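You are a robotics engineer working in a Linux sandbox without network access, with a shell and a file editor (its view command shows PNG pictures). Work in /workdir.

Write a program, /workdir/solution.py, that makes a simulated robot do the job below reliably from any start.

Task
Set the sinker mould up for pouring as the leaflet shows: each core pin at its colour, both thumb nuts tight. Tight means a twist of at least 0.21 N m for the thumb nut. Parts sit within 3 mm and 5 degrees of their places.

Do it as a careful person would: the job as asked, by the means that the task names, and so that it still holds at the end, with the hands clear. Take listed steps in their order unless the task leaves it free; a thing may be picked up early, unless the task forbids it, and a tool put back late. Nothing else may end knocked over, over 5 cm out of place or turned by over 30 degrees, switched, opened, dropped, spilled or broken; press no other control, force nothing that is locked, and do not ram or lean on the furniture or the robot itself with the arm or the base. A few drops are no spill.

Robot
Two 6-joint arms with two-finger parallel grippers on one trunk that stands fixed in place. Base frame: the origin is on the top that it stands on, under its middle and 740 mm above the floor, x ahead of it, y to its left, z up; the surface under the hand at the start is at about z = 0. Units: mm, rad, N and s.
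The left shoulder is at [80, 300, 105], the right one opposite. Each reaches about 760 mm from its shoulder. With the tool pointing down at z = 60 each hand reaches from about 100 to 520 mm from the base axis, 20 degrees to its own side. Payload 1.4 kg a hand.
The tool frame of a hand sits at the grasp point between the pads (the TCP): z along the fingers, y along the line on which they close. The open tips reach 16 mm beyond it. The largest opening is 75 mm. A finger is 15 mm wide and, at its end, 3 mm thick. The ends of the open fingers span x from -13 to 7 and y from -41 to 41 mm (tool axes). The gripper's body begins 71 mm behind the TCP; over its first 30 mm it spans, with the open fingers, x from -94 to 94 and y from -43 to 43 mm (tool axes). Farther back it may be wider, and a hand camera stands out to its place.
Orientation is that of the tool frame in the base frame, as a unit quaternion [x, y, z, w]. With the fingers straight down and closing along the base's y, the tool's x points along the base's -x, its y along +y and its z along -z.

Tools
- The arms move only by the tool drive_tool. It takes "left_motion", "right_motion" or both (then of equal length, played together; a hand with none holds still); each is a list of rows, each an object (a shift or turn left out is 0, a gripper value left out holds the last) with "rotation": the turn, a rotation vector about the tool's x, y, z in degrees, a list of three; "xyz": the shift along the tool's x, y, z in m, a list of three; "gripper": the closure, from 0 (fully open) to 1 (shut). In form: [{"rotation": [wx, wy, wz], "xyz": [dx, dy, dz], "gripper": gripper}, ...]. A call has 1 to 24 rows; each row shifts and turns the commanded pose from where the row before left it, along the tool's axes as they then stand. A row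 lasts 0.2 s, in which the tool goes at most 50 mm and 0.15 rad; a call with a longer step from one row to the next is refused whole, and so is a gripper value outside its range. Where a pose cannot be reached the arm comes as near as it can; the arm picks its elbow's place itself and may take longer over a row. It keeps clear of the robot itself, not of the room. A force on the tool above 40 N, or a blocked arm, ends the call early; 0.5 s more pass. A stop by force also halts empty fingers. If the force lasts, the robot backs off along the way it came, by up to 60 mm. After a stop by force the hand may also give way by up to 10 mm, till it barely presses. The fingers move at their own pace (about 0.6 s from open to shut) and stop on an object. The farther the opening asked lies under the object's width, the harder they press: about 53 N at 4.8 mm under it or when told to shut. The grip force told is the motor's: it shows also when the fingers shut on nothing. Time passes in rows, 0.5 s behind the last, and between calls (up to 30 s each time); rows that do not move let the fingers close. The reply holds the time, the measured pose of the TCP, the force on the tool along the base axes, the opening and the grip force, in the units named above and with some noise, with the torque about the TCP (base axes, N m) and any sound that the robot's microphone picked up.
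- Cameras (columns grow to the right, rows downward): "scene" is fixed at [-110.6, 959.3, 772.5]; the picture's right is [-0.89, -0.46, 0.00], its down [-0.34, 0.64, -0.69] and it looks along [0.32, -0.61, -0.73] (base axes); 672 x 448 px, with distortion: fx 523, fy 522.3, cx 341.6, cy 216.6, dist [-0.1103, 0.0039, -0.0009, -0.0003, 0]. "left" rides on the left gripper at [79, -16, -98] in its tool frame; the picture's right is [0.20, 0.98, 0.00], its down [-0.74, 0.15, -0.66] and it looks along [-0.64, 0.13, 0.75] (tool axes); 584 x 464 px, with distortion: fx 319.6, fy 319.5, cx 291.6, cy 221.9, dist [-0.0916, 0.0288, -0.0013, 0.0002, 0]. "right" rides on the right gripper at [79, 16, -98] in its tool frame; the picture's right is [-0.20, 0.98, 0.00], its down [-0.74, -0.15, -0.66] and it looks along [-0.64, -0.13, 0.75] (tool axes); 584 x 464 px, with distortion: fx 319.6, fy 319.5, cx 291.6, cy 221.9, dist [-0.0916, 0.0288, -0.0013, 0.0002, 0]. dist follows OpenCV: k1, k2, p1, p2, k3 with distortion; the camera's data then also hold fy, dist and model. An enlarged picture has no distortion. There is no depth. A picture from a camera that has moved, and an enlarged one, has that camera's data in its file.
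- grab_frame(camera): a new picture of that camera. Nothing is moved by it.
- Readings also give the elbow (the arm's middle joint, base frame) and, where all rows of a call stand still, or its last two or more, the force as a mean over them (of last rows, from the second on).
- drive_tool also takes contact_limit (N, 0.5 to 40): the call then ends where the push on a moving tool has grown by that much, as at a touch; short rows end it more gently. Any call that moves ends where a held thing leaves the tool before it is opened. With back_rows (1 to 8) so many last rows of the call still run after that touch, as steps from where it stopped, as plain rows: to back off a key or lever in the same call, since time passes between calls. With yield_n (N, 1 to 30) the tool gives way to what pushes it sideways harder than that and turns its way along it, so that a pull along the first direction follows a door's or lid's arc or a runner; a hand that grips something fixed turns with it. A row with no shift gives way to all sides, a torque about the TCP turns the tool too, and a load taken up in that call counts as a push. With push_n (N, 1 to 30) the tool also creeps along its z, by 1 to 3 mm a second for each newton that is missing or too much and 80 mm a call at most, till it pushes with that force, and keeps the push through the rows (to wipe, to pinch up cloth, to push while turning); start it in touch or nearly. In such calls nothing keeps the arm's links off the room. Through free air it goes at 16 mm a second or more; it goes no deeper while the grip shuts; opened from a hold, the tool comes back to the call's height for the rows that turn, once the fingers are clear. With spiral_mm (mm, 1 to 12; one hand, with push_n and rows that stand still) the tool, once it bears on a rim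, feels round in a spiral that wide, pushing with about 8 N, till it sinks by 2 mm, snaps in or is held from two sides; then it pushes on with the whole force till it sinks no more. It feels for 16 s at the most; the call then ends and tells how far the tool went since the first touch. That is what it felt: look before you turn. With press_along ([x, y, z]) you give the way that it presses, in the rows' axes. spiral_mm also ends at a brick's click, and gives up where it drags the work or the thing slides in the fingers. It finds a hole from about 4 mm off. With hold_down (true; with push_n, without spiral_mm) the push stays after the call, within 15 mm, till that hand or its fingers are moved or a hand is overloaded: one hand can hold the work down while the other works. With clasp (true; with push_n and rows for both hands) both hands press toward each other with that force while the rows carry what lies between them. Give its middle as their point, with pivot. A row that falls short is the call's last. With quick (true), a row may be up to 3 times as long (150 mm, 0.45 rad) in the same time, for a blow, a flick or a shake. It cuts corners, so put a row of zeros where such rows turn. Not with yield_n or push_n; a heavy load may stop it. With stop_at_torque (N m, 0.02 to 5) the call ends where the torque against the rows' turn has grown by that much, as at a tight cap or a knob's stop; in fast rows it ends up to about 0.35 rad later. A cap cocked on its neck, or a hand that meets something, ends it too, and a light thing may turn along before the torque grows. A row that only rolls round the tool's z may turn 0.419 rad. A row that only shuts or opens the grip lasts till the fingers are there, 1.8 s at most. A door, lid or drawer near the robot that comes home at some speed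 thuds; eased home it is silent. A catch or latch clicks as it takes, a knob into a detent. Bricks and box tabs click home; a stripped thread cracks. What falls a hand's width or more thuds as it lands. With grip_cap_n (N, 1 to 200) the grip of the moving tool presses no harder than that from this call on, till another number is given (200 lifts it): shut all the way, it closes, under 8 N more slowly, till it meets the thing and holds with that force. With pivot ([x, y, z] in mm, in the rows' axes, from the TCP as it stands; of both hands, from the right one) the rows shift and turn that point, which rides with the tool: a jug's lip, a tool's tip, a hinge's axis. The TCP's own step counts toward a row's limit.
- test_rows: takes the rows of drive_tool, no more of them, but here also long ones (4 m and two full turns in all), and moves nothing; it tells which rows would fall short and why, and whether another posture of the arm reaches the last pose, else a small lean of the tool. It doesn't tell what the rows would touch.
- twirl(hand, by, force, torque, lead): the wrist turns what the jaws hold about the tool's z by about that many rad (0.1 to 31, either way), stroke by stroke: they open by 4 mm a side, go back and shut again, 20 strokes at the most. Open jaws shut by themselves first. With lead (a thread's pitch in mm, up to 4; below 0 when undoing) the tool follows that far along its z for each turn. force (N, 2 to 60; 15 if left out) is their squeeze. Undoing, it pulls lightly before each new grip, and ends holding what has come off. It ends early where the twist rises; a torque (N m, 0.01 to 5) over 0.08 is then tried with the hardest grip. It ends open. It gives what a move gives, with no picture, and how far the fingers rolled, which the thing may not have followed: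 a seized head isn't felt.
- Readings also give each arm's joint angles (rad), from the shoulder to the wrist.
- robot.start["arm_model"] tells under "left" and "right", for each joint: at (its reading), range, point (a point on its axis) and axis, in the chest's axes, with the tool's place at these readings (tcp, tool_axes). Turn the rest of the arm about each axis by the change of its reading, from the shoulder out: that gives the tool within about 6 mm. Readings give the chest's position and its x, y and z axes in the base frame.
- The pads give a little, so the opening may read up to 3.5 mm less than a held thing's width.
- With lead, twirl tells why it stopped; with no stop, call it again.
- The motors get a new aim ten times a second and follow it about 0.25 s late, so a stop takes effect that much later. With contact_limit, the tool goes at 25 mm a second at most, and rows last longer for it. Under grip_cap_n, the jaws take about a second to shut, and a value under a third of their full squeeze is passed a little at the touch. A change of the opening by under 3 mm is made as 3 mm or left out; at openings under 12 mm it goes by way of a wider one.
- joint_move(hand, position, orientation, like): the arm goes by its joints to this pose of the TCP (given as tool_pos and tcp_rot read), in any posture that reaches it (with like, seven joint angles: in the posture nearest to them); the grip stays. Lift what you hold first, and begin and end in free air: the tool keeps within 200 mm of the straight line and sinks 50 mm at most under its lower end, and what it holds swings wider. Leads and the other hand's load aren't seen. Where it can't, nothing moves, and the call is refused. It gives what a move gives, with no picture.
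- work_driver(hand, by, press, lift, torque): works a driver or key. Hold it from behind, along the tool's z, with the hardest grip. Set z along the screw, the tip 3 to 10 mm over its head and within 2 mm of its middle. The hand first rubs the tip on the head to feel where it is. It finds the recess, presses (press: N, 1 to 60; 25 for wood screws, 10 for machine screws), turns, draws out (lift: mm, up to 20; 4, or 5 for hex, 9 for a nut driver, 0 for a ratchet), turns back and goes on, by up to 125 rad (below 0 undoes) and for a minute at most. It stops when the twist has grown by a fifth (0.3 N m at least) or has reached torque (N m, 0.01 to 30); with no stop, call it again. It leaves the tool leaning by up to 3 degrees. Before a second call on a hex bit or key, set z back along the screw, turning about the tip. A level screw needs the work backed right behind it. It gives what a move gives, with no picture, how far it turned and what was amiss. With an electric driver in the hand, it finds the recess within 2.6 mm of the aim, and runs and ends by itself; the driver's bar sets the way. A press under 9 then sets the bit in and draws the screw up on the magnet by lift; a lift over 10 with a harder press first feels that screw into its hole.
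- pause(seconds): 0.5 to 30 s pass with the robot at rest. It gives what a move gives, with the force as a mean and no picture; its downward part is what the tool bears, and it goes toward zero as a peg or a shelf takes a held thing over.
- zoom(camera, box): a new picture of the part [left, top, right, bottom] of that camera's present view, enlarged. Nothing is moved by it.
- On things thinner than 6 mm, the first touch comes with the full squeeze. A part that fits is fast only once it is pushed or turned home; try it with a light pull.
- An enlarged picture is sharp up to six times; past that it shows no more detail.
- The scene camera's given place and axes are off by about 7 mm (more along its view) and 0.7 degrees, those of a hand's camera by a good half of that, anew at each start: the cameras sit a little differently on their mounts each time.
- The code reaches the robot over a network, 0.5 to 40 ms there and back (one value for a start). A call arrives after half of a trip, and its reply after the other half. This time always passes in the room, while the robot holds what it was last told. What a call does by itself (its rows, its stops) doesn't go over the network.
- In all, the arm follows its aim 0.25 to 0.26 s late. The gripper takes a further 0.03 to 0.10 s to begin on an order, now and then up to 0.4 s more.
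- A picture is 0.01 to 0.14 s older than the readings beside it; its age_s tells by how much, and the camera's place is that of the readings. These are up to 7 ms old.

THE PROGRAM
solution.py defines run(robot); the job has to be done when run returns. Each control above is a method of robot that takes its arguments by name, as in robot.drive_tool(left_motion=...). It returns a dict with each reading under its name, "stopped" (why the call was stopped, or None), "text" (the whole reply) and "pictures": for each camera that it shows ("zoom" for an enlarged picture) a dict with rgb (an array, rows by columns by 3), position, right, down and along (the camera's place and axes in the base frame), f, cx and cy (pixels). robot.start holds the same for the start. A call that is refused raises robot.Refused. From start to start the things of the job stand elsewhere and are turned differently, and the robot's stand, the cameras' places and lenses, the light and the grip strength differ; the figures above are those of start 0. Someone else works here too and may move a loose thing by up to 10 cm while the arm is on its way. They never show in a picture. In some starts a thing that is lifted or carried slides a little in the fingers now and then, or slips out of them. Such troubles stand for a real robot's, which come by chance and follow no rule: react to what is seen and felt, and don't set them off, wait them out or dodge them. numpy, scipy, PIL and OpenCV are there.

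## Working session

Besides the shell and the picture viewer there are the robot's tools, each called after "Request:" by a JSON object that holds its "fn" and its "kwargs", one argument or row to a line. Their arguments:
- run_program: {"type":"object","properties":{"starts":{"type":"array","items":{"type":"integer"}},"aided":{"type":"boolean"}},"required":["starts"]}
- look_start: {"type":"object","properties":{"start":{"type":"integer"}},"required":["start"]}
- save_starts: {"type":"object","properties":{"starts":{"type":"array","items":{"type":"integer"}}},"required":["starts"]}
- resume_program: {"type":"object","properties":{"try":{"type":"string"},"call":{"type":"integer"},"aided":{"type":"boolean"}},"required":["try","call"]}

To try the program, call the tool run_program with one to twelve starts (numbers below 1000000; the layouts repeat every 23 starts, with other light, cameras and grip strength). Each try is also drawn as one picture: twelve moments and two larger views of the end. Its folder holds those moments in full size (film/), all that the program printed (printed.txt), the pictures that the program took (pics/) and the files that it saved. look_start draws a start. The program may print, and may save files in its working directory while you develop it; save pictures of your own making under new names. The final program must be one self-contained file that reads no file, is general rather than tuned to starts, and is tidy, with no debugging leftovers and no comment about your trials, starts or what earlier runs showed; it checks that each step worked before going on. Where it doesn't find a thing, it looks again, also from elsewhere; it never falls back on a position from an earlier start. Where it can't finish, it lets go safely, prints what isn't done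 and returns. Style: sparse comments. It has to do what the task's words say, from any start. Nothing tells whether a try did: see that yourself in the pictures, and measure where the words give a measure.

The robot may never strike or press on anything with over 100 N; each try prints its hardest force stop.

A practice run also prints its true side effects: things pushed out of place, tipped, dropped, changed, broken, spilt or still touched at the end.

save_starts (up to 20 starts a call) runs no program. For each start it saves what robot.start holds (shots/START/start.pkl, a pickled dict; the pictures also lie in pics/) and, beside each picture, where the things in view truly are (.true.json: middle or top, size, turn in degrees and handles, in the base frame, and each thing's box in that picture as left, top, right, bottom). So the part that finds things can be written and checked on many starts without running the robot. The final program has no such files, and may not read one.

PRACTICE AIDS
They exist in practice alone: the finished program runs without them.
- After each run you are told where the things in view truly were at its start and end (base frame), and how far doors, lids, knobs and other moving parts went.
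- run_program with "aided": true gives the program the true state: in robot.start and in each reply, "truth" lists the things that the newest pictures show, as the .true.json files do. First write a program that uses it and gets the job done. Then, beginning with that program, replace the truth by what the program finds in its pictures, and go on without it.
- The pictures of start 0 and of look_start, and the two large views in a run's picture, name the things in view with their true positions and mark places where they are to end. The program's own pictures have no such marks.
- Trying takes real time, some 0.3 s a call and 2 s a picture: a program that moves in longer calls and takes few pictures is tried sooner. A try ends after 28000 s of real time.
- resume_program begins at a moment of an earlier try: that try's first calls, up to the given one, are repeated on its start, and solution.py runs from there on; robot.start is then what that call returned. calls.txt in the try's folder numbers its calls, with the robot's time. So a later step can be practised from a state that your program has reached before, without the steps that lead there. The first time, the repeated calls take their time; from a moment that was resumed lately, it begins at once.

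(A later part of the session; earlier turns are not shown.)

View /workdir/tmp/m.png

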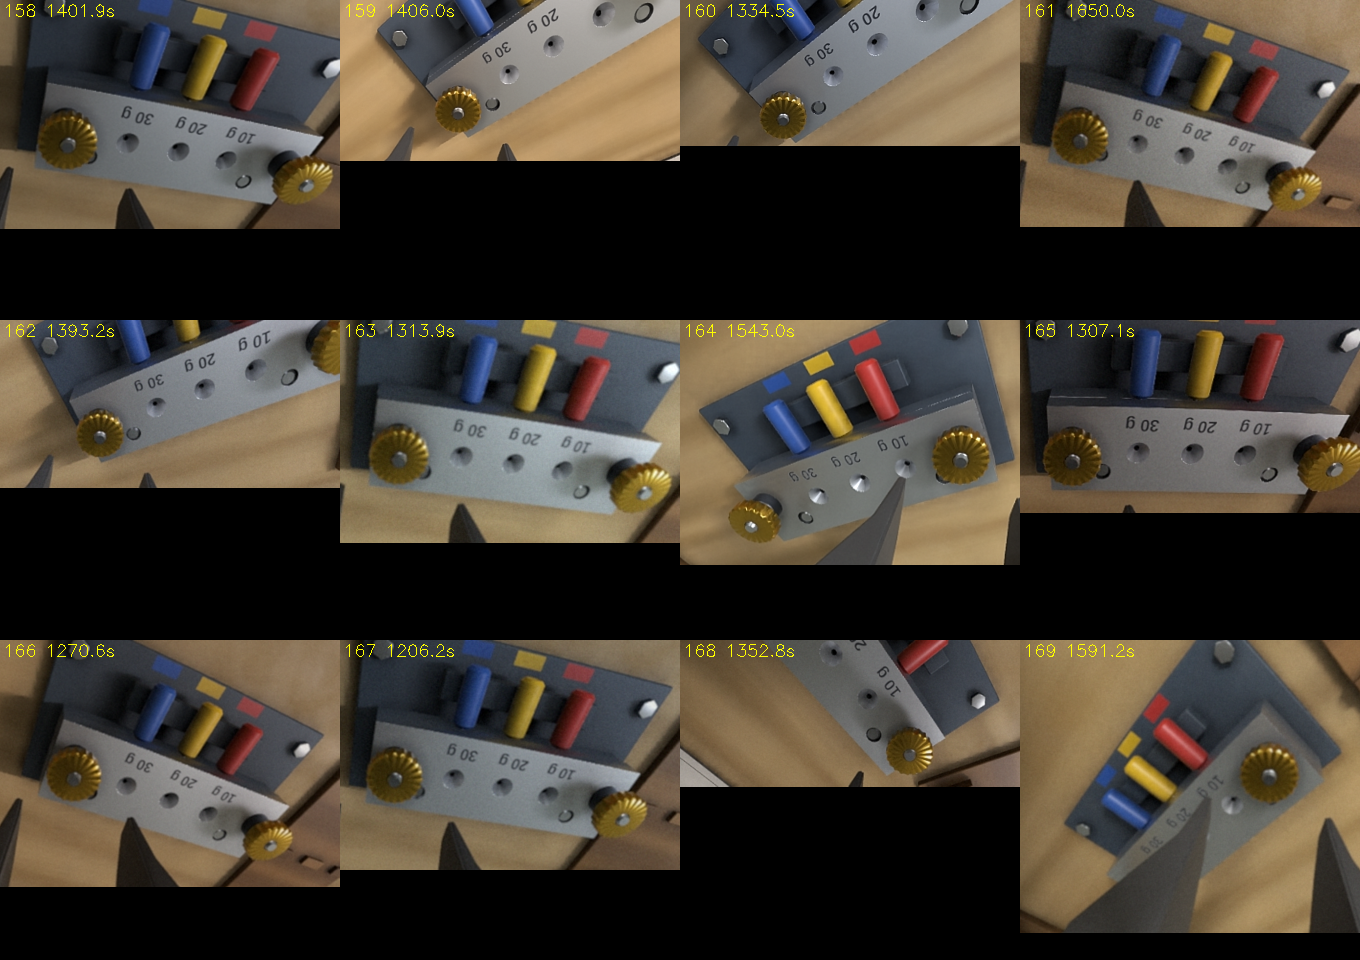

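```bash
cd /workdir && i=0; for a in "158 105 200" "159 105 200" "162 135 230" "169 115 215"; do set -- $a; python - "$@" <<'EOF'
import sys,glob,cv2,numpy as np
s,t0,t1=sys.argv[1],float(sys.argv[2]),float(sys.argv[3]); d='/workdir/runs/037_start'+s
C=[l.split() for l in open(d+'/calls.txt')]; P=[c for c in C if c[3] in('zoom','grab_frame')]
fs=sorted((f for f in glob.glob(d+'/pics/*.png') if '/000_' not in f),key=lambda f:int(f.split('/')[-1].split('_')[0]))
print(s,' '.join(f"{c[1]}{c[3][0]}" for c in P if t0<=float(c[1])<=t1))
EOF
done
```

```text
158 106.4z 108.3z 108.6z 108.8z 111.7z 111.8z 112.1z 114.5z 116.4z 116.6z 116.8z 119.6z 119.7z 120.1z 121.8z 126.1g 126.8z 128.2z 128.4z 128.5z 130.1z 132.2z 133.6z 135.2z 135.3z 135.6z 136.8z 138.8z 140.3z 140.5z 142.5z 142.7z 149.9g 150.4z 151.5z 153.4z 154.7z 155.8z 156.6z 157.9z 160.2z 160.5z 161.4g 162.9z 164.3z 165.4z 167.3z 167.5z 167.8z 168.8z 170.6z 170.8z 171.0z 172.3z 174.9z 176.2z 176.4z 177.7z 178.5z 178.8z 180.1z 186.4g 187.1z 188.7z 188.9z 189.2z 193.5z 199.4z
159 105.0z 105.7z 107.3z 107.5z 109.0z 109.3z 114.1g 114.2z 116.1z 117.6z 119.9z 120.2z 122.4z 124.2z 125.9z 128.3z 128.6z 130.1z 131.4z 138.6g 138.7z 139.9z 142.9z 143.2z 143.3z 143.6z 143.8z 144.1z 144.3z 144.6z 145.7z 147.2z 149.2z 149.7z 149.7z 150.5z 150.8z 153.0z 153.2z 154.6z 156.6z 158.5g 158.6z 161.6z 162.8z 163.8z 165.5z 167.2z 168.4z 168.6z 168.8z 170.2z 171.3z 173.4z 173.6z 173.8z 174.1z 175.3z 177.2z 177.4z 177.6z 177.9z 178.1z 178.4z 183.4g 183.5z 185.4z 186.4z 189.6z 194.8z 198.8z
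162 135.0z 136.0z 136.2z 137.2z 137.4z 137.6z 137.8z 138.1z 138.3z 138.5z 139.9z 140.0z 145.9g 147.1z 149.7z 151.1z 152.5z 153.8z 155.5z 155.6z 158.1z 159.5z 159.7z 161.9z 162.2z 164.6z 164.9z 165.1z 165.3z 167.0z 168.5z 168.7z 170.5z 170.7z 175.8g 176.9z 178.7z 180.2z 181.4z 182.8z 184.1z 185.6z 185.7z 187.3z 188.2z 188.3z 189.5g 190.5z 191.4z 192.0z 193.4z 194.3z 194.4z 197.8z 203.7z 207.7z 215.2z 226.8z 226.9g
169 116.2z 116.3z 116.4z 117.9z 119.5z 119.8z 124.5g 124.7z 127.2z 129.1z 131.1z 131.3z 133.0z 133.3z 133.6z 133.8z 134.1z 134.3z 136.0z 137.9z 140.1z 140.3z 141.6z 144.0z 144.3z 146.2z 147.9z 149.0z 158.9g 159.0z 160.6z 161.9z 162.2z 164.4z 164.5z 164.8z 166.0z 167.5z 168.8z 169.0z 169.3z 170.4z 172.9z 173.1z 173.2z 174.0g 174.0z 176.0z 177.1z 178.5z 178.7z 180.2z 181.7z 183.0z 183.2z 185.0z 185.1z 186.5z 189.6z 189.8z 190.0z 190.2z 190.4z 190.6z 190.8z 194.6g 194.7z 196.2z 198.0z 198.2z 203.2z 207.2z 214.6z
```

```bash
cd /workdir && cmp solution.py runs/037_start169/solution.py && echo "identical to the file that ran"; python tmp/lint.py; grep -n "#" solution.py | grep -v -- "-----" | sed 's/.*#/#/' ; grep -n -i -w "truth\|trial\|debug\|todo\|pickle\|aided" solution.py
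```

```text
identical to the file that ran
lines 2607 long []
unused ['_', 'run']
io ["            print('The mould is set up.')", '            print(f\'Not done: {", ".join(self.undone())} ({reason}).\')']
blank []
# A shape gives, for an eye in its own frame, rows of (point, direction) on the edges it shows.
# The mould's frame: on the table under the block, x from 10 g to 30 g, y away from the marks.
# the point of the tool at which the part is pinched
# where that is on the part's z
# how much wider than the part the fingers come
# whether it only serves to put the part down better
# edges of its top face
# points that show its colour
# the shape of what tells it from its likes
# the least score of a sighting that counts
# the least score of one that ends the search
# height of its origin over what it rests on
# the heights over its place at which it may catch
# A finger, from its tip back: z, the x of its slanted edge, thickness.
# The controller keeps the hand off the pole and off each arm's foot, shoulder and upper arm.
# In doubt, a board is taken to face the worker's side of the table.
# by how much friction lets a joint trail
# rows since the commanded pose was last set outright
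# how far the map is taken to overstate things, as other ways run out
# poses of the tool at which there was trouble
# The fixed camera may see in under a leaning leaflet.
# The map cannot show anything as thin as the stem on that board.
# where parts are looked for
# whether a part has been let fall
# Only an arm that stands where the map shows no room may take it less strictly.
# A nut that lies hub up fits the upright shape too, but not the other way round.
# of the grasp on a part that stands on its rim
# of the grasp in which the top half can stand on its end
# the tool's pose at the thing
# where the thing is put down on its way, if it has to be
# The pads square a pin better than its shaft can be told from a groove.
# The fingers may hide most of a pin, so only what shows of it counts.
# Steps along and across the camera's view, which is least sure of depth.
# N m as read, of which the joints' friction takes up to 0.1
```

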